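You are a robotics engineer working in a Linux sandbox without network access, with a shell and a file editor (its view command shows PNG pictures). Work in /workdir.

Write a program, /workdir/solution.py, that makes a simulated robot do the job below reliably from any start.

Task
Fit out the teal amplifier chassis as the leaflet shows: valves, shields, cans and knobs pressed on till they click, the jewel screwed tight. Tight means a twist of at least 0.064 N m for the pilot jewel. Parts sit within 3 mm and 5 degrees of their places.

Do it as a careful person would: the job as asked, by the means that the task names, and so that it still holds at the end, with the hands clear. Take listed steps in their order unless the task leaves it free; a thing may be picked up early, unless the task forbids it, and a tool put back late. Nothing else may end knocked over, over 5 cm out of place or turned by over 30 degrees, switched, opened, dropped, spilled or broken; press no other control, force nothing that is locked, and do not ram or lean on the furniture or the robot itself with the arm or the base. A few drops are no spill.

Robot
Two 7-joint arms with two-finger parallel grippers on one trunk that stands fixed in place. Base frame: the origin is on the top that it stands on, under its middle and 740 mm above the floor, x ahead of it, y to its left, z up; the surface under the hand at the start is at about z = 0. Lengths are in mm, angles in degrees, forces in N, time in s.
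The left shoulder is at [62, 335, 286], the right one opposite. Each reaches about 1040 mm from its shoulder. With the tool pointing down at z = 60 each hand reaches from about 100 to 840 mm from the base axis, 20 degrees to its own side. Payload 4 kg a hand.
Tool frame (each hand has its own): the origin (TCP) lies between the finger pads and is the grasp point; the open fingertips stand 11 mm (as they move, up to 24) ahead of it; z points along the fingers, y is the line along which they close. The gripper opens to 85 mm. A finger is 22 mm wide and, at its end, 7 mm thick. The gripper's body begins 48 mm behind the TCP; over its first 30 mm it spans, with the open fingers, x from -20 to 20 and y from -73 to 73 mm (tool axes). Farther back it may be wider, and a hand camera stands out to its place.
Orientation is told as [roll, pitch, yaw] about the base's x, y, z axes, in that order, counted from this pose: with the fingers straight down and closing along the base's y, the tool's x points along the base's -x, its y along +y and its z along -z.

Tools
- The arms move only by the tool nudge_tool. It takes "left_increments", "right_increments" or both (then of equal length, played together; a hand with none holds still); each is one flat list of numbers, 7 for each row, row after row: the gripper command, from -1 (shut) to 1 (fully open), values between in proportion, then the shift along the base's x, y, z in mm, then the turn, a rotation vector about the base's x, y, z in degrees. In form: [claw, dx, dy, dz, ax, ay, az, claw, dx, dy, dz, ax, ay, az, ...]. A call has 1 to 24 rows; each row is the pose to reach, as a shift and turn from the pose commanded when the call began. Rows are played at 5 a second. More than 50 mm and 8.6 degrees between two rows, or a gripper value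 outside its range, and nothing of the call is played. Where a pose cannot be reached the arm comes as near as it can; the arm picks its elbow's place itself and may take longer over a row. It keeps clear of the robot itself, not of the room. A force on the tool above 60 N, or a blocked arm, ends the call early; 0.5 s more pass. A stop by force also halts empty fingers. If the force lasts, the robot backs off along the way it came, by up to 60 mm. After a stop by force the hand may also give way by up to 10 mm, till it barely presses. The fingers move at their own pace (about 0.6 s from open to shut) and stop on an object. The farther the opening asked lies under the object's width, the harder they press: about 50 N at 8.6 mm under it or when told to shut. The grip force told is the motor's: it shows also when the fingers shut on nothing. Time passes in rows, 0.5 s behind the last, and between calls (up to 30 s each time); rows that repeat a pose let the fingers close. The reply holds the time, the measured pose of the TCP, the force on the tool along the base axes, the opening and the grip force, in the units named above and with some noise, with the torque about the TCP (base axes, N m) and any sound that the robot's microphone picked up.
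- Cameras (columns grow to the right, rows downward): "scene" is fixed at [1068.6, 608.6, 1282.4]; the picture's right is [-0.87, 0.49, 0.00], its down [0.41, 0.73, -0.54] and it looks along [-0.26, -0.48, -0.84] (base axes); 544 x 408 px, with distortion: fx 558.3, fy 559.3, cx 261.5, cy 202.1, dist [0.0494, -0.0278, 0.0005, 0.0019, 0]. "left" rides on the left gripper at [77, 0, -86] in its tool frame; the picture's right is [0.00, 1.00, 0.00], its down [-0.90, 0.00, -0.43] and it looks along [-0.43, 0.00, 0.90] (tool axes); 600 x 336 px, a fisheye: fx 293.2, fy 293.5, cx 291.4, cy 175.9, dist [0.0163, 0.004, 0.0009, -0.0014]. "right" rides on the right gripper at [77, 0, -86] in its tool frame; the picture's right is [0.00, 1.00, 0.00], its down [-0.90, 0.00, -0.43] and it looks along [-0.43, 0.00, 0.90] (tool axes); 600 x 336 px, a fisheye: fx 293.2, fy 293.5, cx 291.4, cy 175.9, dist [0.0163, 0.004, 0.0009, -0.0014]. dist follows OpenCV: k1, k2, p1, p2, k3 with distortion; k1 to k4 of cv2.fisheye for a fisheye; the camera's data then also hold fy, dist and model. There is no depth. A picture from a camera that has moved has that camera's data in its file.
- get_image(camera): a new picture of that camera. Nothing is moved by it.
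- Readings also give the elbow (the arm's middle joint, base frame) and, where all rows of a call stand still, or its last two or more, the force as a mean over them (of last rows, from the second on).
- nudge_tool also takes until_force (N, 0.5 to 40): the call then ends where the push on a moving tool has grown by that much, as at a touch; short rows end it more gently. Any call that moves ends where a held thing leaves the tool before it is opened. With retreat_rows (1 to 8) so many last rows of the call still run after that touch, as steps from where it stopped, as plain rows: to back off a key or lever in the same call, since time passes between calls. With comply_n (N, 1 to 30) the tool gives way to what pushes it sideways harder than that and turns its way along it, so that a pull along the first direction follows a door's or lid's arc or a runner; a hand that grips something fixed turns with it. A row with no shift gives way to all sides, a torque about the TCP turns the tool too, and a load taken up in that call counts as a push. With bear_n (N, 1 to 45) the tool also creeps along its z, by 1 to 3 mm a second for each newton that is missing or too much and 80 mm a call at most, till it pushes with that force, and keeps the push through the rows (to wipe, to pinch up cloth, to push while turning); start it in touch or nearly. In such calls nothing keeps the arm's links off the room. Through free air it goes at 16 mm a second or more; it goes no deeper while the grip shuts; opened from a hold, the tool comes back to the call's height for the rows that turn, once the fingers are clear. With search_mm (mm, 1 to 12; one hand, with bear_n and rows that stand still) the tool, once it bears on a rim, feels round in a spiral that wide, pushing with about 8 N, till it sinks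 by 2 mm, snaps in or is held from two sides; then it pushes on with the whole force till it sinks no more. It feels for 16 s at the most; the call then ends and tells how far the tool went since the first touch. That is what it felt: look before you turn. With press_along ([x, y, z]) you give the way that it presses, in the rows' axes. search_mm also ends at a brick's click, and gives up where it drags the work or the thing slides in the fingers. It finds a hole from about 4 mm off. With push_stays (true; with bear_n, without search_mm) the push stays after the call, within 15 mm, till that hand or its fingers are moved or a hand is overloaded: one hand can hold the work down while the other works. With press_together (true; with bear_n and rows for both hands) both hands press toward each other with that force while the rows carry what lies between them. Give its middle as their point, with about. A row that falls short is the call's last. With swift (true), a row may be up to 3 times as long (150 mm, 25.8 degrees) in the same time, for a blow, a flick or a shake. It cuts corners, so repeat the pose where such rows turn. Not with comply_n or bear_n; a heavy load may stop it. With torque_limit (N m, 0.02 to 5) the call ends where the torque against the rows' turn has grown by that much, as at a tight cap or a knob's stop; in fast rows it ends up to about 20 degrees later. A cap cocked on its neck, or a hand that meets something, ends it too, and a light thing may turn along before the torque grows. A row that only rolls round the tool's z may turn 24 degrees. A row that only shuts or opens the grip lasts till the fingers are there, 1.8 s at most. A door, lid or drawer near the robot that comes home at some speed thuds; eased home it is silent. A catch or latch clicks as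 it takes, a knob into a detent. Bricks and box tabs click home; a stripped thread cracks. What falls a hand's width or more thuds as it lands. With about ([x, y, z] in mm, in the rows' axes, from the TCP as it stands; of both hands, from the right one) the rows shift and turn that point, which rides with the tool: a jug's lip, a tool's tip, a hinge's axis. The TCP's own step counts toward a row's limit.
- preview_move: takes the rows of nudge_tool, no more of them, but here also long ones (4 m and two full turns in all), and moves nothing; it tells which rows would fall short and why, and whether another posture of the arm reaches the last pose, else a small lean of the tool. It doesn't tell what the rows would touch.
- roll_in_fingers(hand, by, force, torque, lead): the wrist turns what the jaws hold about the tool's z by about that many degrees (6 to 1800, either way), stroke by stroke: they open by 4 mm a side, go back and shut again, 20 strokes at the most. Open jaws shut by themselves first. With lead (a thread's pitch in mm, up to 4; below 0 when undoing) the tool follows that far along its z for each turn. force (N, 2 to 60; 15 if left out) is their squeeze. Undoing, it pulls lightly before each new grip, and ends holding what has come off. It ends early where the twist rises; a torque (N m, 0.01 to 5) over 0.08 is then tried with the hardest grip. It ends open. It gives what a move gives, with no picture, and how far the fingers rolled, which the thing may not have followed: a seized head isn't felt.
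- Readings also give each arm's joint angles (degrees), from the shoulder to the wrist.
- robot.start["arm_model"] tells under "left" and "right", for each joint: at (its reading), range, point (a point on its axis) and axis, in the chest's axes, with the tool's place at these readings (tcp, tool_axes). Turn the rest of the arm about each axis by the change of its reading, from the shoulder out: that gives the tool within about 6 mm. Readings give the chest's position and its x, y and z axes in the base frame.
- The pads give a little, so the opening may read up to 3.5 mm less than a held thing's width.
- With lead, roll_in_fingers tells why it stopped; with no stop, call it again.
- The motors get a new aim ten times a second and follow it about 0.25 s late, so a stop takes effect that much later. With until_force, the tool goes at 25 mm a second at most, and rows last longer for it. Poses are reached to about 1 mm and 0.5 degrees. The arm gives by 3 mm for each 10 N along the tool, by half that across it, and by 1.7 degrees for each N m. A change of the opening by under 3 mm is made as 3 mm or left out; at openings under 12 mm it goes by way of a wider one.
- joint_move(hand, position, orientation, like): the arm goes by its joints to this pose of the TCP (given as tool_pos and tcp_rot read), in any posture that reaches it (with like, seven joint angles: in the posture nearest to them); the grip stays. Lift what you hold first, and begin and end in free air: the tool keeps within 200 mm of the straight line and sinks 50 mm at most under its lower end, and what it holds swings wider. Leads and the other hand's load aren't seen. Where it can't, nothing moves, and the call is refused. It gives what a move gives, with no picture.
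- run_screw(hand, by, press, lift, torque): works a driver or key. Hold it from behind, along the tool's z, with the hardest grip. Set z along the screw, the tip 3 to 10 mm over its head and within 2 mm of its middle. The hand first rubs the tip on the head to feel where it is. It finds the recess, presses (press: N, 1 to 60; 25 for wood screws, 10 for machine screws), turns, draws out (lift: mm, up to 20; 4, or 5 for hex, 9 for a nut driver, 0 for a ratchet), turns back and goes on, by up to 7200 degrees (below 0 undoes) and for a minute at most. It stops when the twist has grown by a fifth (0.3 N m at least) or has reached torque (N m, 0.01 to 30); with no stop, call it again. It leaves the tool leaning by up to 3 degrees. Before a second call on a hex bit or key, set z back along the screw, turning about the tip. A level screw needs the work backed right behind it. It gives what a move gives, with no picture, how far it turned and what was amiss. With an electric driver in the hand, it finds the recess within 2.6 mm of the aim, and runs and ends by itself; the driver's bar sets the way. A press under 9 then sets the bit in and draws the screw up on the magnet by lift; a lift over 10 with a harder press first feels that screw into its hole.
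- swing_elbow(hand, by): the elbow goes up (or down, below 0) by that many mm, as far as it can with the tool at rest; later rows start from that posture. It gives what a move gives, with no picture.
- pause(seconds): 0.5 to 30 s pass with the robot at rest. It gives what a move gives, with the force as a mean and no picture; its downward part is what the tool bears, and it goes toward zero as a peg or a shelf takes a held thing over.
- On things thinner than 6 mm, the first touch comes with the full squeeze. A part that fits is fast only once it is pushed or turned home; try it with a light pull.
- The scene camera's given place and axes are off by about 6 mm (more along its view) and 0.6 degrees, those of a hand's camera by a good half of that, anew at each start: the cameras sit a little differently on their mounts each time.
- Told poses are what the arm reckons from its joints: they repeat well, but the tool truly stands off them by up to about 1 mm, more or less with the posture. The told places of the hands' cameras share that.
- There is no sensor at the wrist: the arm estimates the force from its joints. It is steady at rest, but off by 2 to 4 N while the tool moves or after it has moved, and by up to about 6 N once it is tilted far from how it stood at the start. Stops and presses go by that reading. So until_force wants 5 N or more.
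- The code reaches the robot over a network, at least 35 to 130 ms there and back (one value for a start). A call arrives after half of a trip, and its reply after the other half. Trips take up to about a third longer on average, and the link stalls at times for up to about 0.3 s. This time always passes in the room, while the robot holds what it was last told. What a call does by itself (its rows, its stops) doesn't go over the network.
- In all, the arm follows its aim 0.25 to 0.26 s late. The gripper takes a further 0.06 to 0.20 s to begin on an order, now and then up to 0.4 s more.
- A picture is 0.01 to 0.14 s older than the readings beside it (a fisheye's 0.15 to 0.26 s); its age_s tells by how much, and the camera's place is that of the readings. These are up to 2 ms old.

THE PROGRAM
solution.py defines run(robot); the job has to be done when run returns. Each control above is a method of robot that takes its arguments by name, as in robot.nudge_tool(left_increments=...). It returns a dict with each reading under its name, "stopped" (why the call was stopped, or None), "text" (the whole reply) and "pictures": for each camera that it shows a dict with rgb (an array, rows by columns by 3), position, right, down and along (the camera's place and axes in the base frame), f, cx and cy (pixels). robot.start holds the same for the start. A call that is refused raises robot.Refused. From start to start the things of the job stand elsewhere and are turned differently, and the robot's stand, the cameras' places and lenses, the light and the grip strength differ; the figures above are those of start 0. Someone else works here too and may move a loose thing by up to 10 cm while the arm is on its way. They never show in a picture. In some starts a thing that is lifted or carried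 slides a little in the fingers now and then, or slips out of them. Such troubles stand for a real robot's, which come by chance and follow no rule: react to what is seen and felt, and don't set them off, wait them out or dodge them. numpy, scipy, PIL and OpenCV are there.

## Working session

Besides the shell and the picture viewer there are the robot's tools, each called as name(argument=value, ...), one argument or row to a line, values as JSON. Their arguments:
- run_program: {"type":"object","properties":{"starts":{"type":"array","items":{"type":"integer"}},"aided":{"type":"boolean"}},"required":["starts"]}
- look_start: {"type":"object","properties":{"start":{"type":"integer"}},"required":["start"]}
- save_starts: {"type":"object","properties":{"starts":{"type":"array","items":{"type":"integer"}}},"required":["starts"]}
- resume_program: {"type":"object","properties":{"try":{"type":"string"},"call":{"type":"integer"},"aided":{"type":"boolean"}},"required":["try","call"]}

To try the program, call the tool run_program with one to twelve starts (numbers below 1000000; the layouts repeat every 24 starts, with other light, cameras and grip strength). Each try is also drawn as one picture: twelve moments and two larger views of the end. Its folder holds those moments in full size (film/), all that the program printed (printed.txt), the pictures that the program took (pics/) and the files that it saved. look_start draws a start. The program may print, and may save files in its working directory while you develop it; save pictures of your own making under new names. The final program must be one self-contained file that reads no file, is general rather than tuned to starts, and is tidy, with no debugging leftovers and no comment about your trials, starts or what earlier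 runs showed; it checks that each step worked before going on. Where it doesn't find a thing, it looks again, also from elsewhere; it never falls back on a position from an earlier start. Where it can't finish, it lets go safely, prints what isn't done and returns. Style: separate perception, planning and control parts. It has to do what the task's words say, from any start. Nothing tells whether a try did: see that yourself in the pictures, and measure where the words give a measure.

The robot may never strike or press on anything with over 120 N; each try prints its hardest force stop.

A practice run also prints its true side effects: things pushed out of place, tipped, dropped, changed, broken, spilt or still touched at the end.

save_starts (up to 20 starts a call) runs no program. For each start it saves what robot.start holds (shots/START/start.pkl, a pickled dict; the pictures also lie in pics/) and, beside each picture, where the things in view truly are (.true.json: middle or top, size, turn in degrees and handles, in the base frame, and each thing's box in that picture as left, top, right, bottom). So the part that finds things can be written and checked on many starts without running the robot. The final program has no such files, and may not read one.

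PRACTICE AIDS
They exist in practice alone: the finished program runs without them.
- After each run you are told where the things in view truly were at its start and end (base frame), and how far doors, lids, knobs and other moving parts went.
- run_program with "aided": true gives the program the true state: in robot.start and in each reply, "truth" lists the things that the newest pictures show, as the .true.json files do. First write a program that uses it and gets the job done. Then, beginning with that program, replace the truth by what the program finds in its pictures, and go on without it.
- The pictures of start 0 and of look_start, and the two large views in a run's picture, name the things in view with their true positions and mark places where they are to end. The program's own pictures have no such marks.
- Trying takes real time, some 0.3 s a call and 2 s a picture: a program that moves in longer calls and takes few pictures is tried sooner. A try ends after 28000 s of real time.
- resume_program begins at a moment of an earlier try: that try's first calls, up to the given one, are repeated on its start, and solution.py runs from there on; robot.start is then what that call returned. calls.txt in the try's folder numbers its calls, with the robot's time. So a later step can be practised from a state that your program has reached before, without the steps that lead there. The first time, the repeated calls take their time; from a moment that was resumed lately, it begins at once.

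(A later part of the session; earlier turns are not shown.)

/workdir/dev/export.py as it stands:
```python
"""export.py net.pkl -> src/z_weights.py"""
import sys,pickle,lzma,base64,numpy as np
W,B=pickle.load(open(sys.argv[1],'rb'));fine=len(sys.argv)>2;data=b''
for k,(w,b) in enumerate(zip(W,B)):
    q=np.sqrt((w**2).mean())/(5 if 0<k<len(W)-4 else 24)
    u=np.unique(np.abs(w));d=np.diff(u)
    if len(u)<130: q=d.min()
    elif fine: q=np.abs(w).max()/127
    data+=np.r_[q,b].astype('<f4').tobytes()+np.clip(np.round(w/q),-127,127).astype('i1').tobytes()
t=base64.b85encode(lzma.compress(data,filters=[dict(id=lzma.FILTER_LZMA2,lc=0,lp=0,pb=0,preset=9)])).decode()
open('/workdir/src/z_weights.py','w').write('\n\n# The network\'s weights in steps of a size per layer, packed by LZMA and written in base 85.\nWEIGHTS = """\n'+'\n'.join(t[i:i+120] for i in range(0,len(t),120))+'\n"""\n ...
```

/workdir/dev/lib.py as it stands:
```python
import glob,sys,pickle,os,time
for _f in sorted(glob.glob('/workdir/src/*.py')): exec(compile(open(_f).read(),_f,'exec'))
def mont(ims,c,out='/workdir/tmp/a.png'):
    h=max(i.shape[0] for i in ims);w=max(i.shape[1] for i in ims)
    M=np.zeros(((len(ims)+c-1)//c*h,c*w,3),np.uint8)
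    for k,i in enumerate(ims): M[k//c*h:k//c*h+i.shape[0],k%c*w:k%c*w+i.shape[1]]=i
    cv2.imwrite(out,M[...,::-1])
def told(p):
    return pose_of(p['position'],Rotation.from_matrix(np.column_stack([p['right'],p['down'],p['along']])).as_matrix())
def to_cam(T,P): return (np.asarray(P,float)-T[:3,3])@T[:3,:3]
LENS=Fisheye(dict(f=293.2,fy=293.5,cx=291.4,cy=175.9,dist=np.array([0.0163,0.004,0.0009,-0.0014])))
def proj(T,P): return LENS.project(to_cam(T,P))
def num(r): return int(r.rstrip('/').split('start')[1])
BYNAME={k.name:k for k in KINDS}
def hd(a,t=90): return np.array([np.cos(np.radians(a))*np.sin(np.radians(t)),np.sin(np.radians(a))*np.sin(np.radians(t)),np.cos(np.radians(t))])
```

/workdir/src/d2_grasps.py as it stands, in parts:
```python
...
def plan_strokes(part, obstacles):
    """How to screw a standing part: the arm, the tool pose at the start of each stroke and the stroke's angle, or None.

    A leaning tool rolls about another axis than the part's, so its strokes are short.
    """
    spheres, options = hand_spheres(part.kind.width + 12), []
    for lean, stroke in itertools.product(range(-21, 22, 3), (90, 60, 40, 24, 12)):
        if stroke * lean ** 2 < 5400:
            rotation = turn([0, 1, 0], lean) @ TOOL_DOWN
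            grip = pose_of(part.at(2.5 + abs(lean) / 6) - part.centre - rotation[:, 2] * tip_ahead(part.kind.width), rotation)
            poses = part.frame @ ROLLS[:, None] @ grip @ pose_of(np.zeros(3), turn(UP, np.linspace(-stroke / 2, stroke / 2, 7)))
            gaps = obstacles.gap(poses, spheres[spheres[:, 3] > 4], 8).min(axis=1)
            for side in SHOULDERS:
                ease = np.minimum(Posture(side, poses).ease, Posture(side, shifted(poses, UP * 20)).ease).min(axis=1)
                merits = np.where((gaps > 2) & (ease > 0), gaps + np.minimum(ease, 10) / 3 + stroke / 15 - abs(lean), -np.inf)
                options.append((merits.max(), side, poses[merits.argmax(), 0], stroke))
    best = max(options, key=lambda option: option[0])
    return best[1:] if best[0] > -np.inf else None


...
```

```bash
cd /workdir; sed -i 's/stroke \* lean \*\* 2 < 5400/stroke * lean ** 2 < 5500/' src/d2_grasps.py; python3 dev/export.py nets/n5.pkl fine; python3 build.py dev/wrap.py dev/aid.py; cat dev/train.py dev/tr.sh
```

```text
114425
"""train.py out.pkl steps [init.pkl] [lr] [threads] [qat]"""
from net import *
import pickle,sys,time,threading
N=160;BATCH=16
def load(pattern='/workdir/data/*.pkl',skip=()):
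    D=[];A=[];Wt=[]
    for f in sorted(glob.glob(pattern)):
        if any(f.endswith(s) for s in skip): continue
        for s in pickle.load(open(f,'rb')):
            t=s[2];ids=cv2.imdecode(s[1],0);cnt=np.bincount(ids.ravel(),minlength=256)
            for j in range(3,len(t)):
                k=int(t[j,0]);d=t[j,6]
                if d>520 or cnt[j]<40 or not(0<t[j,1]<600 and 0<t[j,2]<336): continue
                w=(1.5,1.2,1.2,1.5,.8,1,2.5,.15,.25,.25,.6,.08,.1,.08)[k-1]*min(1,(260/d)**2)
                if t.shape[1]>8: w*=t[j,8]
                A.append((len(D),j));Wt.append(w)
            D.append(s)
    return D,A,np.cumsum(Wt)/np.sum(Wt)
def sample(data,rng):
    D,A,cum=data;i,j=A[min(np.searchsorted(cum,rng.random()),len(A)-1)];jp,pn,t=D[i][:3];rgb=cv2.imdecode(jp,cv2.IMREAD_COLOR_RGB);ids=cv2.imdecode(pn,0)
    c=t[j,1:3]+0;s=min(np.exp(rng.uniform(np.log(.9),np.log(1.95)))*t[j,6]/293,rng.uniform(1.2,1.5))
    if rng.random()<.15: c=rng.uniform([30,30],[570,300]);s=rng.uniform(.7,1.4)
    c=c+rng.uniform(-42,42,2)/s;c=np.clip(c,[40/s,40/s],[600-40/s,336-40/s])
    a=rng.uniform(0,2*np.pi) if rng.random()<.7 else rng.integers(4)*np.pi/2
    R=np.array([[np.cos(a),-np.sin(a)],[np.sin(a),np.cos(a)]])@np.diag([1,rng.choice([-1,1])])
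    M=np.column_stack([R*s,(N-1)/2-s*R@c])
    if s<.8: rgb=cv2.GaussianBlur(rgb,(0,0),.35/s)
    im=cv2.warpAffine(rgb,M,(N,N),flags=cv2.INTER_LINEAR).astype('f4')/255
    I=cv2.warpAffine(ids,M,(N,N),flags=cv2.INTER_NEAREST,borderValue=255)
    if rng.random()<.25: im=cv2.GaussianBlur(im,(0,0),rng.uniform(.4,1.1))
    g=im.mean(-1,keepdims=True);im=np.maximum(g+(im-g)*np.float32(rng.uniform(.8,1.2)),0)
    im=im**np.float32(np.exp(rng.normal(0,.12)))*np.exp(rng.normal(0,.2)+rng.normal(0,.06,3)).astype('f4')
    if rng.random()<.3: im*=np.exp(cv2.resize(rng.normal(-.1,.3,(4,4)).astype('f4'),(N,N),interpolation=cv2.INTER_CUBIC))[...,None]
    if rng.random()<.3: im+=rng.standard_normal((N,N,3),'f4')*np.float32(rng.uniform(0,.02))
    im=(np.sqrt(np.clip(im,0,1))-np.float32(.6))*4
    cls=np.zeros(256,int);cls[:len(t)]=t[:,0];sub=np.stack([I[::2,::2],I[::2,1::2],I[1::2,::2],I[1::2,1::2]]).reshape(4,-1)
    valid=(sub!=255).all(0);C=cls[sub];top=sub.max(0);fg=np.flatnonzero(valid&(top>2)&((sub==top).sum(0)>=2));k=top[fg]
    px=np.column_stack([fg%(N//2),fg//(N//2)])*2+.5
    tgt=np.column_stack([t[k,5],(t[k,1:3]@M[:,:2].T+M[:,2]-px)/16,t[k,3:5]@R.T]).astype('f4')
    ppm=s*293/np.maximum(t[:,6],1);wi=np.clip(ppm/.8,0,1)**2;area=np.bincount(k,minlength=len(t))
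    wr=(wi[k]*np.minimum(12/np.sqrt(area[k]),2)).astype('f4')
    return im,C,valid,fg,tgt,wr,(cls[k]<=7)|(cls[k]==14)
def loss(o,C,valid,fg,tgt,wr,hasaxis):
    o=o.reshape(-1,o.shape[-1]);z=o[:,:NCLS]-o[:,:NCLS].max(1,keepdims=True);e=np.exp(z);S=e.sum(1,keepdims=True);p=e/S;n=np.arange(len(o))
    w=valid*np.where((C>14).any(0),np.float32(.3),np.float32(1));ce=((np.log(S[:,0])-z[n,C].mean(0))*w).sum()
    for c in C: p[n,c]-=.25
    d=np.zeros_like(o);d[:,:NCLS]=p*w[:,None];r=o[fg,NCLS:]-tgt
    no=np.sqrt((r[:,1:3]**2).sum(1)+.01);na=np.sqrt((r[:,[0,3,4]]**2).sum(1)+.25);g=np.empty_like(r)
    g[:,1:3]=r[:,1:3]/no[:,None]*1.0;g[:,[0,3,4]]=r[:,[0,3,4]]*(hasaxis/na)[:,None]*1.5;d[fg,NCLS:]=g*wr[:,None]
    return d/1000,np.array([ce/1000,(np.hypot(r[:,1],r[:,2])*wr).sum()*16,wr.sum(),(np.linalg.norm(r[:,[0,3,4]],axis=1)*wr*hasaxis).sum(),(wr*hasaxis).sum()])
def ns(g):
    x=g/(np.linalg.norm(g)+1e-12)
    for _ in range(5): a=x.T@x;x=3.4445*x+x@(-4.775*a+2.0315*a@a)
    return x
def steps_of(W): return [np.sqrt((w**2).mean())/(5 if 0<k<len(W)-4 else 24) for k,w in enumerate(W)]
def quant(W): return [(np.clip(np.round(w/q),-127,127)*q).astype('f4') for w,q in zip(W,steps_of(W))]
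if __name__=='__main__':
    a=sys.argv+[None]*6;out,steps=a[1],int(a[2]);W,B=pickle.load(open(a[3],'rb')) if a[3] and a[3]!='-' else init();LR=float(a[4] or .015);NT=int(a[5] or 2);QAT=float(a[6] or 0)
    data=load(skip=os.environ.get('SKIP','').split());print(len(data[0]),len(data[1]),flush=True)
    rngs=[np.random.default_rng() for _ in range(NT)];P=W+B;m=[p*0 for p in P];v=[p*0 for p in P];tot=0;t0=time.time();gn=None
    for it in range(1,steps+1):
        net=Net(quant(W) if it>steps*(1-QAT) else W,B);res=[None]*NT
        def work(q):
            G=net.grads();st=0
            for _ in range(BATCH//NT):
                s=sample(data,rngs[q]);keep=[];o=net.forward(s[0],keep);d,l=loss(o,*s[1:]);net.backward(keep,d.reshape(o.shape),G);st=st+l
            res[q]=(G,st)
        th=[threading.Thread(target=work,args=(q,)) for q in range(1,NT)];[t.start() for t in th];work(0);[t.join() for t in th]
        tot=tot+sum(r[1] for r in res);f=min(it/100,1,(1-(it-1)/steps)/.7+.01)
        G=[np.bincount(IDX[k].ravel(),sum(r[0][0][k] for r in res).ravel()).reshape(W[k].shape).astype('f4') for k in range(len(W))]+[sum(r[0][1][k] for r in res).reshape(-1,4).sum(1) for k in range(len(W))]
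        n=np.sqrt(sum((g**2).sum() for g in G));gn=n if gn is None else gn;clip=np.float32(min(1,2*gn/n));gn=.98*gn+.02*min(n,2*gn)
        for k,(p,g) in enumerate(zip(P,G)):
            g=g*clip
            if 0<k<len(W)-4:
                m[k]=.92*m[k]+g;u=ns((g+.92*m[k]).ravel()[IDX[k]].reshape(-1,p.shape[-1]*4))
                p*=np.float32(1-LR*f*.025);p-=np.float32(LR*f)*u.reshape(p.shape+(4,))[...,0]
            else:
                m[k]=.9*m[k]+.1*g;v[k]=.99*v[k]+.01*g*g;p-=(LR*f*.5*(m[k]/(1-.9**it))/(np.sqrt(v[k]/(1-.99**it))+1e-8)).astype('f4')
        if it%250==0 or it==steps or it==20:
            k=250 if it>20 else 20;print(it,int(time.time()-t0),'ce %.4f off %.2f axis %.3f'%(tot[0]/k/BATCH,tot[1]/tot[2],tot[3]/tot[4]),flush=True);tot=0
            pickle.dump((quant(W) if it==steps and QAT else W,B),open(out,'wb'))
#!/bin/bash
export MALLOC_MMAP_THRESHOLD_=1000000000 MALLOC_TRIM_THRESHOLD_=1000000000 MALLOC_ARENA_MAX=1
cd /workdir; exec nice -n 10 python3 dev/train.py "$@" > "${1%.pkl}.log" 2>&1
```

run_program(
  starts=[25,26],
  aided=true,
)

```text
start 25: the program ran to its end; ended at 1710 s after 993 calls; force stops 0; side effects: va small0 is still touched; picture: runs/025_start25/film.png
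truly, at the start (base frame, mm): valve amplifier chassis middle [565.0, -102.0, 62.0], turned 180.0 degrees; small valve middle [643.0, 370.0, 10.0], turned 91.0 degrees; small valve middle [439.0, 296.0, 22.0], turned -41.0 degrees; small valve middle [537.0, 167.0, 22.0], turned -59.0 degrees; valve shield middle [505.0, 382.0, 13.0], turned -142.0 degrees; valve shield middle [515.0, 214.0, 25.0], turned 169.0 degrees; valve shield middle [393.0, -273.0, 13.0], turned -155.0 degrees; power valve middle [391.0, -352.0, 18.0], turned 163.0 degrees; power valve middle [686.0, 152.0, 30.0], turned -37.0 degrees; rectifier valve middle [700.0, -343.0, 28.0], turned 157.0 degrees; capacitor can middle [761.0, -279.0, 24.0], turned -29.0 degrees; capacitor can middle [411.0, -436.0, 19.0], turned -77.0 degrees; control knob middle [492.0, -238.0, 22.0], turned 156.0 degrees; control knob middle [611.0, -341.0, 22.0], turned 109.0 degrees; control knob middle [491.0, 170.0, 22.0], turned 178.0 degrees; control knob middle [544.0, 362.0, 10.0], turned 80.0 degrees
truly, at the end (base frame, mm): valve amplifier chassis middle [567.0, -103.0, 62.0], turned 180.0 degrees; small valve middle [442.0, -106.0, 107.0], turned -119.0 degrees; small valve middle [567.0, -105.0, 86.0], turned -47.0 degrees; small valve middle [505.0, -105.0, 86.0], turned 71.0 degrees; valve shield middle [505.0, 382.0, 13.0], turned -142.0 degrees; valve shield middle [516.0, 213.0, 25.0], turned 169.0 degrees; valve shield middle [393.0, -273.0, 13.0], turned -155.0 degrees; power valve middle [554.0, -170.0, 105.0], turned -25.0 degrees; power valve middle [487.0, -168.0, 105.0], turned 101.0 degrees; rectifier valve middle [623.0, -169.0, 98.0], turned 98.0 degrees; capacitor can middle [766.0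, -279.0, 23.0], turned -32.0 degrees; capacitor can middle [410.0, -436.0, 18.0], turned -76.0 degrees; control knob middle [493.0, -238.0, 22.0], turned 156.0 degrees; control knob middle [613.0, -341.0, 22.0], turned 109.0 degrees; control knob middle [492.0, 170.0, 22.0], turned 178.0 degrees; control knob middle [544.0, 362.0, 10.0], turned 80.0 degrees
[396] power valve: the part did not find the mouth of its mount
[720] small valve: the part did not find the mouth of its mount
[845] small valve: the chassis is not where it was
[993] small valve: the chassis is not where it was
[993] small valve: there is no free way
[993] small valve: there is no free way
[993] small valve: there is no free way
[993] small valve: there is no free way
[993] small valve: there is no free way
[993] small valve: there is no free way
[993] small valve: there is no free way
[993] Not fitted: small valve, valve shield, valve shield, valve shield, capacitor can, capacitor can, pilot jewel, control knob, control knob, control knob, control knob
[993] cpu 124 calls 993 pics 150

start 26: the program ran to its end; ended at 5810 s after 3399 calls; force stops 0; side effects: none; picture: runs/025_start26/film.png
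truly, at the start (base frame, mm): valve amplifier chassis middle [687.0, 79.0, 62.0], turned 178.0 degrees; small valve middle [542.0, 396.0, 22.0], turned 145.0 degrees; small valve middle [675.0, 452.0, 10.0], turned -96.0 degrees; small valve middle [604.0, 259.0, 22.0], turned 40.0 degrees; valve shield middle [796.0, 428.0, 25.0], turned 83.0 degrees; valve shield middle [546.0, 496.0, 13.0], turned 145.0 degrees; valve shield middle [500.0, -288.0, 13.0], turned -147.0 degrees; power valve middle [755.0, -368.0, 18.0], turned -91.0 degrees; power valve middle [553.0, 262.0, 30.0], turned -29.0 degrees; rectifier valve middle [474.0, -108.0, 16.0], turned -37.0 degrees; capacitor can middle [807.0, -255.0, 28.0], turned 139.0 degrees; capacitor can middle [643.0, -235.0, 28.0], turned 109.0 degrees; control knob middle [543.0, -345.0, 12.0], turned -172.0 degrees; control knob middle [798.0, -133.0, 22.0], turned 47.0 degrees; control knob middle [670.0, 299.0, 22.0], turned 74.0 degrees; control knob middle [676.0, 350.0, 22.0], turned -77.0 degrees
truly, at the end (base frame, mm): valve amplifier chassis middle [688.0, 79.0, 62.0], turned 178.0 degrees; small valve middle [688.0, 78.0, 86.0], turned 102.0 degrees; small valve middle [675.0, 452.0, 10.0], turned -95.0 degrees; small valve middle [626.0, 79.0, 86.0], turned 86.0 degrees; valve shield middle [796.0, 429.0, 25.0], turned 83.0 degrees; valve shield middle [546.0, 496.0, 13.0], turned 145.0 degrees; valve shield middle [500.0, -288.0, 13.0], turned -147.0 degrees; power valve middle [606.0, 15.0, 105.0], turned -138.0 degrees; power valve middle [674.0, 13.0, 105.0], turned 101.0 degrees; rectifier valve middle [742.0, 12.0, 98.0], turned -68.0 degrees; capacitor can middle [808.0, -254.0, 28.0],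 turned 139.0 degrees; capacitor can middle [643.0, -235.0, 28.0], turned 102.0 degrees; control knob middle [543.0, -345.0, 12.0], turned -172.0 degrees; control knob middle [799.0, -133.0, 22.0], turned 47.0 degrees; control knob middle [671.0, 299.0, 22.0], turned 74.0 degrees; control knob middle [677.0, 350.0, 22.0], turned -77.0 degrees
[391] rectifier valve: the part did not find the mouth of its mount
[890] small valve: no part is at hand
[904] small valve: the part is not where it was
[999] small valve: no part is at hand
[1066] small valve: no part is at hand
[1145] small valve: no part is at hand
[1233] small valve: no part is at hand
[3384] Not fitted: small valve, small valve, small valve, valve shield, valve shield, valve shield, capacitor can, capacitor can, pilot jewel, control knob, control knob, control knob, control knob
[3384] cpu 293 calls 3384 pics 600
```

```bash
cd /workdir; ls runs | tail -4; cut -c1-230 runs/025_start25/trace.txt | head -90
```

```text
023_start0
024_start0
025_start25
025_start26
[56 t117]   survey 17 0
[90 t203] chassis [564.2, -103.3] 179.7 6 ['cap', 'cap', 'con', 'con', 'con', 'con', 'pil', 'pow', 'pow', 'rec', 'sma', 'sma', 'sma', 'tes', 'tes', 'tes', 'tes', 'tes', 'tes', 'tes', 'tes', 'val', 'val', 'val']
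[98 t233] PICK right rectifier valve [699.0, -345.0, 28.0] err [-0.9, -2.2, 0.0] tilt 90/91 sure 3.6 lean 60 grip 30 merit 10.9 -> SEAT
[107 t252]   held err [0.4, -0.3, 1.6] tilt 0/2 | seen foot moved [0.4, 0.0, 0.5] 0 ev 28
[107 t252]   refit True [-0.6, 0.1] 179.6
[110 t256]   held err [0.2, -0.7, 1.4] tilt 0/2 | seen
[110 t256]   refit True [-0.1, -0.5] 179.8
[126 t275]   pushes 3 [-60.0,66.2,70.8]@16/2 [-55.5,66.2,64.6]@14/4 [-55.9,65.8,59.8]@19/4S
[136 t301] PICK right power valve [390.0, -354.0, 19.0] err [-1.0, -1.9, 0.5] tilt 90/91 sure 3.5 lean 30 grip 60 merit 10.5 -> SEAT
[146 t325]   held err [0.1, -0.6, -2.0] tilt 0/1 | seen foot moved [0.5, -0.0, -0.3] 0 ev 56
[146 t325]   refit True [-0.0, 0.0] 179.8
[148 t328]   held err [0.1, 0.1, -1.7] tilt 0/1 | seen foot moved [1.7, 0.0, -1.8] 1 ev 70
[148 t328]   refit True [-1.3, 0.1] 179.8
[395 t628]   pushes 32 [13.3,65.7,61.2]@15/1 [13.1,65.9,61.4]@16/4 [13.2,66.1,61.6]@15/4 .. [11.7,66.0,61.1]@16/2 [11.6,65.7,61.3]@15/3 [11.8,65.8,61.0]@15/4 [11.6,65.9,61.2]@16/4
[396 t629] power valve: the part did not find the mouth of its mount
[396 t629]   RECOVER []
[400 t642]   held err [-0.9, -0.1, -2.0] tilt 0/1 | seen foot moved [-0.2, 0.0, -0.2] 0 ev 70
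[413 t670] PICK right power valve [634.0, -267.0, 59.0] err [0.2, -1.1, -0.5] tilt 0/0 sure 3.3 lean 15 grip 15 merit 12.5 -> SEAT
[425 t699]   held err [0.0, 0.7, -0.2] tilt 1/1 | seen foot moved [-0.5, -0.0, -0.2] 0 ev 21
[425 t699]   refit True [-0.3, 0.4] 179.6
[427 t702]   held err [-0.1, 0.3, 0.3] tilt 0/1 | seen foot moved [-1.2, 0.0, 1.1] 1 ev 61
[427 t702]   refit True [0.2, -0.1] 179.6
[452 t732]   pushes 4 [12.2,63.9,62.8]@15/1 [10.9,66.0,69.0]@17/2 [12.1,63.8,62.9]@16/4 [11.8,63.9,58.0]@22/3S
[462 t753] PICK left power valve [686.0, 152.0, 30.0] err [-1.3, 0.1, 0.5] tilt 90/91 sure 3.5 lean 33 grip 60 merit 8.3 -> SEAT
[474 t782]   held err [0.2, 0.0, -0.5] tilt 0/1 | seen
[474 t782]   refit True [1.5, -0.7] 179.5
[476 t786]   held err [0.2, -0.5, 0.5] tilt 0/1 | seen
[476 t786]   refit True [0.3, 1.3] 180.0
[502 t817]   pushes 4 [78.0,65.5,62.7]@15/5 [80.0,67.1,69.1]@15/4 [78.1,65.9,63.1]@14/3 [77.9,65.8,58.2]@18/5S
[512 t842] PICK left small valve [438.0, 296.0, 22.0] err [-1.1, -0.2, -0.0] tilt 90/90 sure 3.6 lean 30 grip 60 merit 9.1 -> SEAT
[524 t871]   held err [-0.1, 2.3, 0.0] tilt 0/2 | seen foot moved [1.0, -0.0, -0.5] 0 ev 19
[524 t871]   refit True [-0.7, 0.2] 179.5
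[526 t875]   held err [0.7, 2.0, 2.0] tilt 0/2 | seen
[526 t875]   refit True [0.3, -0.5] 179.9
[719 t1111]   pushes 32 [1.8,2.8,67.2]@14/3 [-0.8,3.2,67.1]@16/4 [-0.8,3.3,67.0]@15/1 .. [-0.2,3.0,66.9]@16/2 [0.4,3.2,66.7]@16/1 [-0.2,2.5,66.8]@15/2 [0.6,2.4,66.8]@14/3
[720 t1112] small valve: the part did not find the mouth of its mount
[720 t1112]   RECOVER [('right', None, 'heard: snap')]
[725 t1129]   held err [-2.2, 0.3, 1.1] tilt 0/1 | seen foot moved [1.7, 0.0, -0.4] 0 ev 60
[739 t1170] PICK right small valve [623.0, -267.0, 40.0] err [0.0, 0.0, 0.0] tilt 0/0 sure 1.0 lean 15 grip 15 merit 13.4 -> SEAT
[749 t1192]   held err [-0.9, -0.7, 0.2] tilt 0/1 | seen foot moved [-0.4, -0.0, -0.5] 0 ev 16
[749 t1192]   refit True [-2.5, 0.7] 179.9
[751 t1196]   held err [-0.8, -0.6, 0.3] tilt 0/1 | seen
[751 t1196]   refit True [0.0, -0.3] 179.5
[766 t1214]   pushes 3 [-1.1,4.1,65.4]@16/3 [0.7,1.4,62.0]@15/3 [0.7,1.4,58.3]@16/2S
[776 t1239] PICK left small valve [537.0, 167.0, 22.0] err [-1.4, -0.2, -0.0] tilt 90/90 sure 3.7 lean 30 grip 60 merit 6.5 -> SEAT
[787 t1270]   held err [-0.2, -0.6, 0.3] tilt 0/1 | seen foot moved [-1.4, 0.0, -0.8] 0 ev 21
[787 t1270]   refit True [2.1, -1.1] 179.7
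[789 t1273]   held err [-0.2, -0.8, -0.7] tilt 0/1 | seen
[789 t1273]   refit True [-0.7, 1.3] 179.8
[806 t1294]   pushes 3 [58.0,4.8,64.9]@16/1 [60.8,2.1,57.4]@12/2S [60.8,2.1,57.4]@12/2S
[814 t1310] PICK left small valve [641.0, 369.0, 10.0] err [-2.4, -0.6, 0.0] tilt 90/89 sure 3.5 lean 0 grip 90 merit 5.3 -> ('LIE', [560.0, 109.0, 22.0])
[822 t1325]   held err [-3.3, -0.5, -0.0] tilt 90/89 | seen foot moved [1.3, -0.0, 0.1] 0 ev 62
[835 t1352] PICK right small valve [562.0, 109.0, 22.0] err [-0.8, -1.5, 0.0] tilt 90/89 sure 3.6 lean 30 grip 60 merit 9.1 -> SEAT
[843 t1368]   held err [0.1, -0.0, 0.7] tilt 0/1 | seen
[843 t1368]   refit True [-0.9, -0.1] 179.9
[845 t1371]   held err [0.2, -0.5, 0.6] tilt 0/1 | seen foot moved [1.8, 0.0, 1.0] 0 ev 37
[845 t1371]   refit False [0.0, 0.0] 179.9
[845 t1371] small valve: the chassis is not where it was
[845 t1371]   RECOVER [('left', None, 'heard: snap'), ('right', None, 'heard: snap')]
[901 t1487]   survey 27 5
[904 t1503]   held err [-0.1, -0.1, -3.9] tilt 90/96 | seen foot moved [-0.4, 0.0, -0.2] 0 ev 34
[975 t1665]   survey 21 5
[983 t1690] PICK right small valve [592.0, 78.0, 22.0] err [-0.5, -1.3, -0.0] tilt 90/89 sure 3.5 lean 30 grip 60 merit 9.1 -> SEAT
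[991 t1707]   held err [-0.3, -0.2, 0.3] tilt 0/1 | seen foot moved [0.5, -0.0, 0.3] 0 ev 20
[991 t1707]   refit True [0.1, 0.6] 179.9
[993 t1710]   held err [0.1, 0.0, 0.2] tilt 0/1 | seen
[993 t1710]   refit False [-0.0, 0.0] 179.9
[993 t1710] small valve: the chassis is not where it was
[993 t1710]   RECOVER []
[993 t1710] small valve: there is no free way
[993 t1710]   RECOVER []
[993 t1710] small valve: there is no free way
[993 t1710]   RECOVER []
[993 t1710] small valve: there is no free way
[993 t1710]   RECOVER []
[993 t1710] small valve: there is no free way
[993 t1710]   RECOVER []
[993 t1710] small valve: there is no free way
[993 t1710]   RECOVER []
[993 t1710] small valve: there is no free way
[993 t1710]   RECOVER []
[993 t1710] small valve: there is no free way
[993 t1710]   RECOVER []
[993 t1710] Not fitted: small valve, valve shield, valve shield, valve shield, capacitor can, capacitor can, pilot jewel, control knob, control knob, control knob, control knob
[993 t1710] cpu 124 calls 993 pics 150
```

```bash
cd /workdir/dev; python3 lg.py 025_start25 527 560 | cut -c1-200 | sed 's/model.*J/J/' | awk '{print}' | cut -c1-170; cut -c1-230 ../runs/025_start26/trace.txt | grep -v "held\|refit" | head -50
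```

```text
527 l find_mouth t876 [566.7, -86.2, 100.1] [0, 60, 74] rows 3 miss [0.1, -0.1, -0.0] 0.1 J [10, 64, -11, 71, -59, 63, 127] F [-1, -1, 0] w 20.0 {'until_force': 8.0} 
528 l find_mouth t877 [567.0, -86.6, 98.1] [0, 60, 74] rows 3 miss [0.3, -0.4, 1.9] 0.3 J [10, 64, -11, 71, -59, 63, 128] F [-2, -1, 3] w 20.0  
529 l find_mouth t878 [567.4, -86.8, 98.0] [-1, 60, 74] rows 3 miss [0.4, -0.2, 3.8] 0.4 J [9, 64, -12, 71, -59, 63, 128] F [-2, 0, 8] w 20.0  
530 l find_mouth t880 [567.5, -86.7, 97.9] [-1, 61, 74] rows 3 miss [0.1, 0.1, 2.4] 0.2 J [9, 65, -12, 71, -59, 64, 128] F [-2, 0, 10] w 20.0  
531 l find_mouth t881 [567.4, -86.9, 97.9] [-1, 61, 74] rows 3 miss [-0.1, -0.2, 1.7] 0.2 J [9, 65, -12, 71, -59, 64, 128] F [-3, 1, 13] w 20.0  
532 l find_mouth t882 [567.7, -87.1, 97.9] [-1, 61, 74] rows 3 miss [0.3, -0.2, 1.5] 0.1 J [9, 65, -12, 71, -59, 64, 128] F [-3, 2, 14] w 20.0  
533 l find_mouth t884 [569.1, -86.5, 101.0] [0, 60, 75] rows 4 miss [-1.4, 1.3, -11.1] 1.3 J [10, 64, -11, 71, -58, 63, 127] F [1, 1, 0] w 20.0  
534 l find_mouth t885 [569.5, -86.6, 98.2] [0, 60, 75] rows 3 miss [0.4, -0.1, 1.1] 0.2 J [10, 64, -12, 71, -58, 63, 127] F [0, 1, 3] w 20.0  
535 l find_mouth t886 [569.9, -87.1, 98.1] [0, 60, 75] rows 3 miss [0.4, -0.5, 3.8] 0.4 J [9, 65, -12, 71, -59, 63, 127] F [-1, 2, 9] w 20.0  
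536 l find_mouth t887 [569.9, -87.1, 98.0] [0, 60, 74] rows 3 miss [0.0, -0.0, 1.9] 0.1 J [9, 65, -12, 71, -59, 63, 128] F [-1, 3, 12] w 20.0  
537 l find_mouth t888 [570.0, -87.2, 98.0] [0, 61, 74] rows 3 miss [0.2, -0.2, 1.5] 0.1 J [9, 65, -12, 71, -59, 63, 128] F [-1, 3, 13] w 20.0  
538 l find_mouth t890 [570.2, -87.5, 97.9] [0, 61, 74] rows 3 miss [0.3, -0.4, 1.4] 0.2 J [9, 65, -12, 70, -59, 64, 128] F [-2, 4, 16] w 20.0  
539 l find_mouth t891 [569.6, -87.4, 101.4] [0, 60, 74] rows 4 miss [-1.2, 0.6, -9.1] 0.9 J [10, 64, -12, 70, -58, 64, 127] F [-1, 1, 0] w 20.0  
540 l find_mouth t892 [569.7, -87.5, 98.2] [0, 60, 74] rows 3 miss [0.1, -0.1, 0.7] 0.1 J [9, 65, -12, 70, -58, 63, 127] F [0, -1, 2] w 20.0  
541 l find_mouth t893 [570.1, -87.7, 98.1] [0, 60, 74] rows 3 miss [0.4, -0.2, 3.8] 0.4 J [9, 65, -12, 70, -58, 64, 127] F [-1, 0, 8] w 20.0  
542 l find_mouth t894 [570.3, -87.6, 97.8] [0, 61, 74] rows 3 miss [0.2, 0.1, 2.1] 0.3 J [9, 65, -12, 70, -58, 64, 127] F [-2, 1, 11] w 20.0  
543 l find_mouth t896 [570.3, -87.6, 97.7] [-1, 61, 74] rows 3 miss [0.0, 0.0, 1.5] 0.2 J [9, 65, -12, 70, -58, 64, 128] F [-1, 2, 14] w 20.0  
544 l find_mouth t897 [570.3, -87.6, 97.7] [-1, 61, 74] rows 3 miss [0.0, 0.0, 1.5] 0.1 J [9, 65, -12, 70, -58, 64, 128] F [-1, 2, 15] w 20.0  
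545 l find_mouth t898 [569.8, -86.6, 100.0] [0, 60, 75] rows 4 miss [-0.4, 0.5, -10.4] 1.1 J [10, 64, -10, 70, -59, 64, 127] F [0, 0, 0] w 20.0  
546 l find_mouth t900 [569.8, -86.8, 98.2] [0, 60, 75] rows 3 miss [0.0, -0.2, 2.1] 0.2 J [10, 64, -11, 70, -59, 64, 127] F [0, 0, 3] w 20.0  
547 l find_mouth t901 [570.2, -87.4, 98.1] [0, 60, 74] rows 3 miss [0.4, -0.6, 3.8] 0.4 J [10, 65, -11, 70, -59, 64, 127] F [1, 0, 8] w 20.0  
548 l find_mouth t902 [570.3, -87.3, 98.0] [0, 61, 74] rows 3 miss [0.1, 0.1, 2.4] 0.2 J [10, 65, -11, 70, -59, 64, 128] F [0, 0, 11] w 20.0  
549 l find_mouth t903 [570.5, -87.4, 97.9] [0, 61, 74] rows 3 miss [0.2, -0.1, 1.5] 0.2 J [10, 65, -11, 70, -59, 64, 128] F [0, 1, 13] w 20.0  
550 l find_mouth t904 [570.7, -87.7, 97.9] [0, 61, 74] rows 3 miss [0.2, -0.3, 1.5] 0.1 J [10, 65, -11, 70, -59, 64, 128] F [-1, 1, 14] w 20.0  
551 l find_mouth t906 [569.5, -87.3, 100.7] [-1, 60, 74] rows 4 miss [-0.9, 0.7, -11.3] 1.0 J [10, 64, -11, 71, -59, 63, 127] F [0, -1, -1] w 20.0  
552 l find_mouth t907 [569.8, -87.5, 98.1] [-1, 60, 74] rows 3 miss [0.3, -0.2, 1.3] 0.2 J [10, 64, -11, 71, -59, 63, 128] F [0, 0, 3] w 20.0  
553 l find_mouth t908 [570.1, -87.7, 98.0] [0, 60, 74] rows 3 miss [0.3, -0.2, 3.7] 0.2 J [10, 65, -11, 71, -59, 64, 128] F [0, -1, 7] w 20.0  
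554 l find_mouth t909 [570.1, -87.6, 97.9] [0, 60, 74] rows 3 miss [0.0, 0.1, 2.4] 0.2 J [10, 65, -12, 70, -59, 64, 128] F [-1, 0, 10] w 20.0  
555 l find_mouth t910 [570.2, -87.7, 97.9] [0, 61, 74] rows 3 miss [0.1, -0.1, 1.7] 0.1 J [9, 65, -12, 70, -59, 64, 128] F [-1, 2, 13] w 20.0  
556 l find_mouth t912 [570.2, -87.6, 97.8] [0, 61, 74] rows 3 miss [0.0, 0.0, 1.4] 0.2 J [9, 65, -12, 70, -59, 64, 128] F [-2, 1, 14] w 20.0  
557 l find_mouth t913 [570.0, -86.0, 100.8] [1, 60, 75] rows 4 miss [-0.2, 1.2, -10.4] 1.3 J [10, 64, -11, 70, -58, 64, 126] F [0, 1, -2] w 20.0  
558 l find_mouth t914 [569.2, -86.5, 98.4] [1, 60, 75] rows 3 miss [-0.8, -0.5, 1.5] 0.3 J [10, 64, -11, 70, -58, 64, 126] F [-1, 1, 1] w 20.0  
559 l find_mouth t915 [569.7, -87.3, 98.1] [0, 60, 75] rows 3 miss [0.5, -0.8, 3.6] 0.4 J [10, 65, -12, 70, -58, 64, 127] F [-2, 1, 7] w 20.0  
560 l find_mouth t916 [569.7, -87.2, 98.0] [0, 60, 75] rows 3 miss [0.0, 0.1, 2.1] 0.3 J [9, 65, -12, 70, -58, 64, 127] F [-2, 1, 9] w 20.0  
[56 t114]   survey 17 0
[85 t190] chassis [687.0, 79.3] 178.5 6 ['cap', 'cap', 'con', 'con', 'con', 'con', 'pil', 'pow', 'pow', 'rec', 'sma', 'sma', 'sma', 'tes', 'tes', 'tes', 'tes', 'tes', 'tes', 'tes', 'tes', 'val', 'val', 'val']
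[94 t228] PICK right rectifier valve [473.0, -108.0, 16.0] err [-0.9, -0.1, -0.0] tilt 90/91 sure 3.4 lean 33 grip 60 merit 4.6 -> SEAT
[390 t582]   pushes 36 [-55.7,62.7,69.5]@14/4 [-59.3,62.2,68.0]@16/2 [-61.0,59.6,67.0]@24/1 .. [-59.2,63.3,68.2]@15/2 [-59.0,63.8,68.2]@14/3 [-59.0,64.0,68.1]@14/2 [-59.6,62.2,67.9]@15/2
[391 t583] rectifier valve: the part did not find the mouth of its mount
[391 t583]   RECOVER []
[404 t606] PICK right rectifier valve [735.0, -99.0, 52.0] err [0.0, 0.0, 0.0] tilt 0/0 sure 1.0 lean 30 grip 30 merit 8.6 -> SEAT
[617 t864]   pushes 23 [-56.7,66.3,63.4]@14/4 [-55.8,66.1,63.5]@15/4 [-56.0,66.0,63.5]@15/5 .. [-55.8,66.1,63.4]@14/4 [-57.0,63.6,69.5]@16/5 [-56.6,66.2,63.1]@16/4 [-58.2,66.2,58.3]@16/2S
[626 t887] PICK left power valve [556.0, 263.0, 31.0] err [0.6, 1.4, 0.5] tilt 90/91 sure 3.6 lean 45 grip 45 merit 11.2 -> SEAT
[657 t940]   pushes 3 [7.0,67.4,70.5]@15/4 [13.3,67.0,64.5]@14/3 [12.8,67.3,59.5]@17/4S
[674 t976] PICK right power valve [754.0, -368.0, 19.0] err [-1.0, 0.4, 0.5] tilt 90/91 sure 3.5 lean 15 grip 105 merit 7.1 -> ('LIE', [600.0, -104.0, 30.0])
[698 t1027] PICK left power valve [600.0, -102.0, 31.0] err [0.5, 0.5, 0.5] tilt 90/91 sure 3.6 lean 30 grip 60 merit 10.9 -> SEAT
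[725 t1065]   pushes 3 [76.1,68.2,73.7]@16/3 [81.0,65.7,67.3]@16/5 [80.9,65.5,62.9]@22/5S
[734 t1082] PICK left small valve [543.0, 398.0, 22.0] err [0.8, 0.7, 0.0] tilt 90/90 sure 3.6 lean 45 grip 45 merit 8.6 -> SEAT
[797 t1169]   pushes 8 [-0.5,2.7,60.6]@15/2 [-0.4,2.7,60.6]@14/3 [-0.3,2.3,60.6]@15/4 [-0.1,2.2,60.3]@15/4 [-0.2,1.6,61.0]@14/3 [-0.0,1.8,60.1]@16/4 [-0.1,2.2,56.9]@16/2S [-0.1,2.2,56.9]@16/2S
[804 t1180] PICK left small valve [607.0, 261.0, 22.0] err [-0.4, 0.9, -0.0] tilt 90/90 sure 3.6 lean 45 grip 45 merit 9.0 -> SEAT
[832 t1226]   pushes 3 [64.3,1.5,66.1]@16/3 [61.7,2.5,62.3]@14/2 [61.7,2.9,58.8]@15/0S
[890 t1337]   survey 16 4
[890 t1337] small valve: no part is at hand
[890 t1337]   RECOVER [('left', None, 'heard: snap'), ('right', None, 'heard: snap')]
[899 t1365] PICK left small valve [626.0, 79.0, 86.0] err [0.0, 0.0, 0.0] tilt 0/0 sure 1.0 lean 0 grip 0 merit 13.0 -> SEAT
[904 t1376] small valve: the part is not where it was
[904 t1376]   RECOVER []
[915 t1400] PICK left small valve [626.0, 79.0, 86.0] err [0.0, 0.0, 0.0] tilt 0/0 sure 1.0 lean 0 grip 0 merit 13.2 -> SEAT
[943 t1444]   pushes 3 [60.6,0.3,65.4]@14/1 [61.6,2.8,61.2]@16/4 [61.8,2.9,57.9]@16/3S
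[999 t1555]   survey 16 5
[999 t1555] small valve: no part is at hand
[999 t1555]   RECOVER [('left', None, 'heard: snap')]
[1066 t1700]   survey 16 5
[1066 t1700] small valve: no part is at hand
[1066 t1700]   RECOVER []
[1145 t1850]   survey 16 5
[1145 t1850] small valve: no part is at hand
[1145 t1850]   RECOVER []
[1233 t1982]   survey 16 3
[1233 t1982] small valve: no part is at hand
[1233 t1982]   RECOVER []
[1335 t2167]   survey 17 3
[1443 t2343]   survey 17 3
[1531 t2509]   survey 17 3
[1630 t2680]   survey 16 3
[1728 t2860]   survey 16 3
[1811 t3016]   survey 17 3
[1891 t3151]   survey 18 3
[1976 t3307]   survey 18 3
[2057 t3454]   survey 17 3
[2159 t3637]   survey 17 3
[2259 t3806]   survey 17 3
[2358 t3989]   survey 17 3
[2470 t4177]   survey 17 3
```

```bash
cd /workdir && wc -l src/*.py dev/*.py && ls runs | tail -30 && df -h . && free -m
```

```text
   249 src/a_models.py
    46 src/b1_camera.py
    55 src/b2_network.py
   134 src/b3_view.py
   135 src/b4_fit.py
   131 src/b5_bench.py
    67 src/c_kinematics.py
    98 src/d1_routes.py
   131 src/d2_grasps.py
    84 src/d3_planner.py
   118 src/e_control.py
   344 src/f_job.py
   959 src/z_weights.py
    24 dev/aid.py
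    51 dev/calib.py
    29 dev/cam.py
    50 dev/collect.py
    53 dev/ex.py
    11 dev/export.py
    54 dev/head.py
    71 dev/label.py
    21 dev/lg.py
    15 dev/lib.py
    15 dev/mkdata.py
    94 dev/net.py
    15 dev/pv.py
    18 dev/scene0.py
    81 dev/train.py
    68 dev/wrap.py
  3221 total
011_start5
011_start6
011_start7
011_start8
011_start9
012_start13
012_start14
012_start15
012_start16
012_start17
012_start18
012_start19
012_start20
012_start21
012_start22
012_start23
013_start0
014_start0
015_start0
016_start0
017_start0
018_start0
019_start0
020_start0
021_start0
022_start0
023_start0
024_start0
025_start25
025_start26
Filesystem      Size  Used Avail Use% Mounted on
/dev/vda        252G  3.2G   78G   4% /
               total        used        free      shared  buff/cache   available
Mem:            3984         341        3544          13         328        3643
Swap:              0           0           0
```

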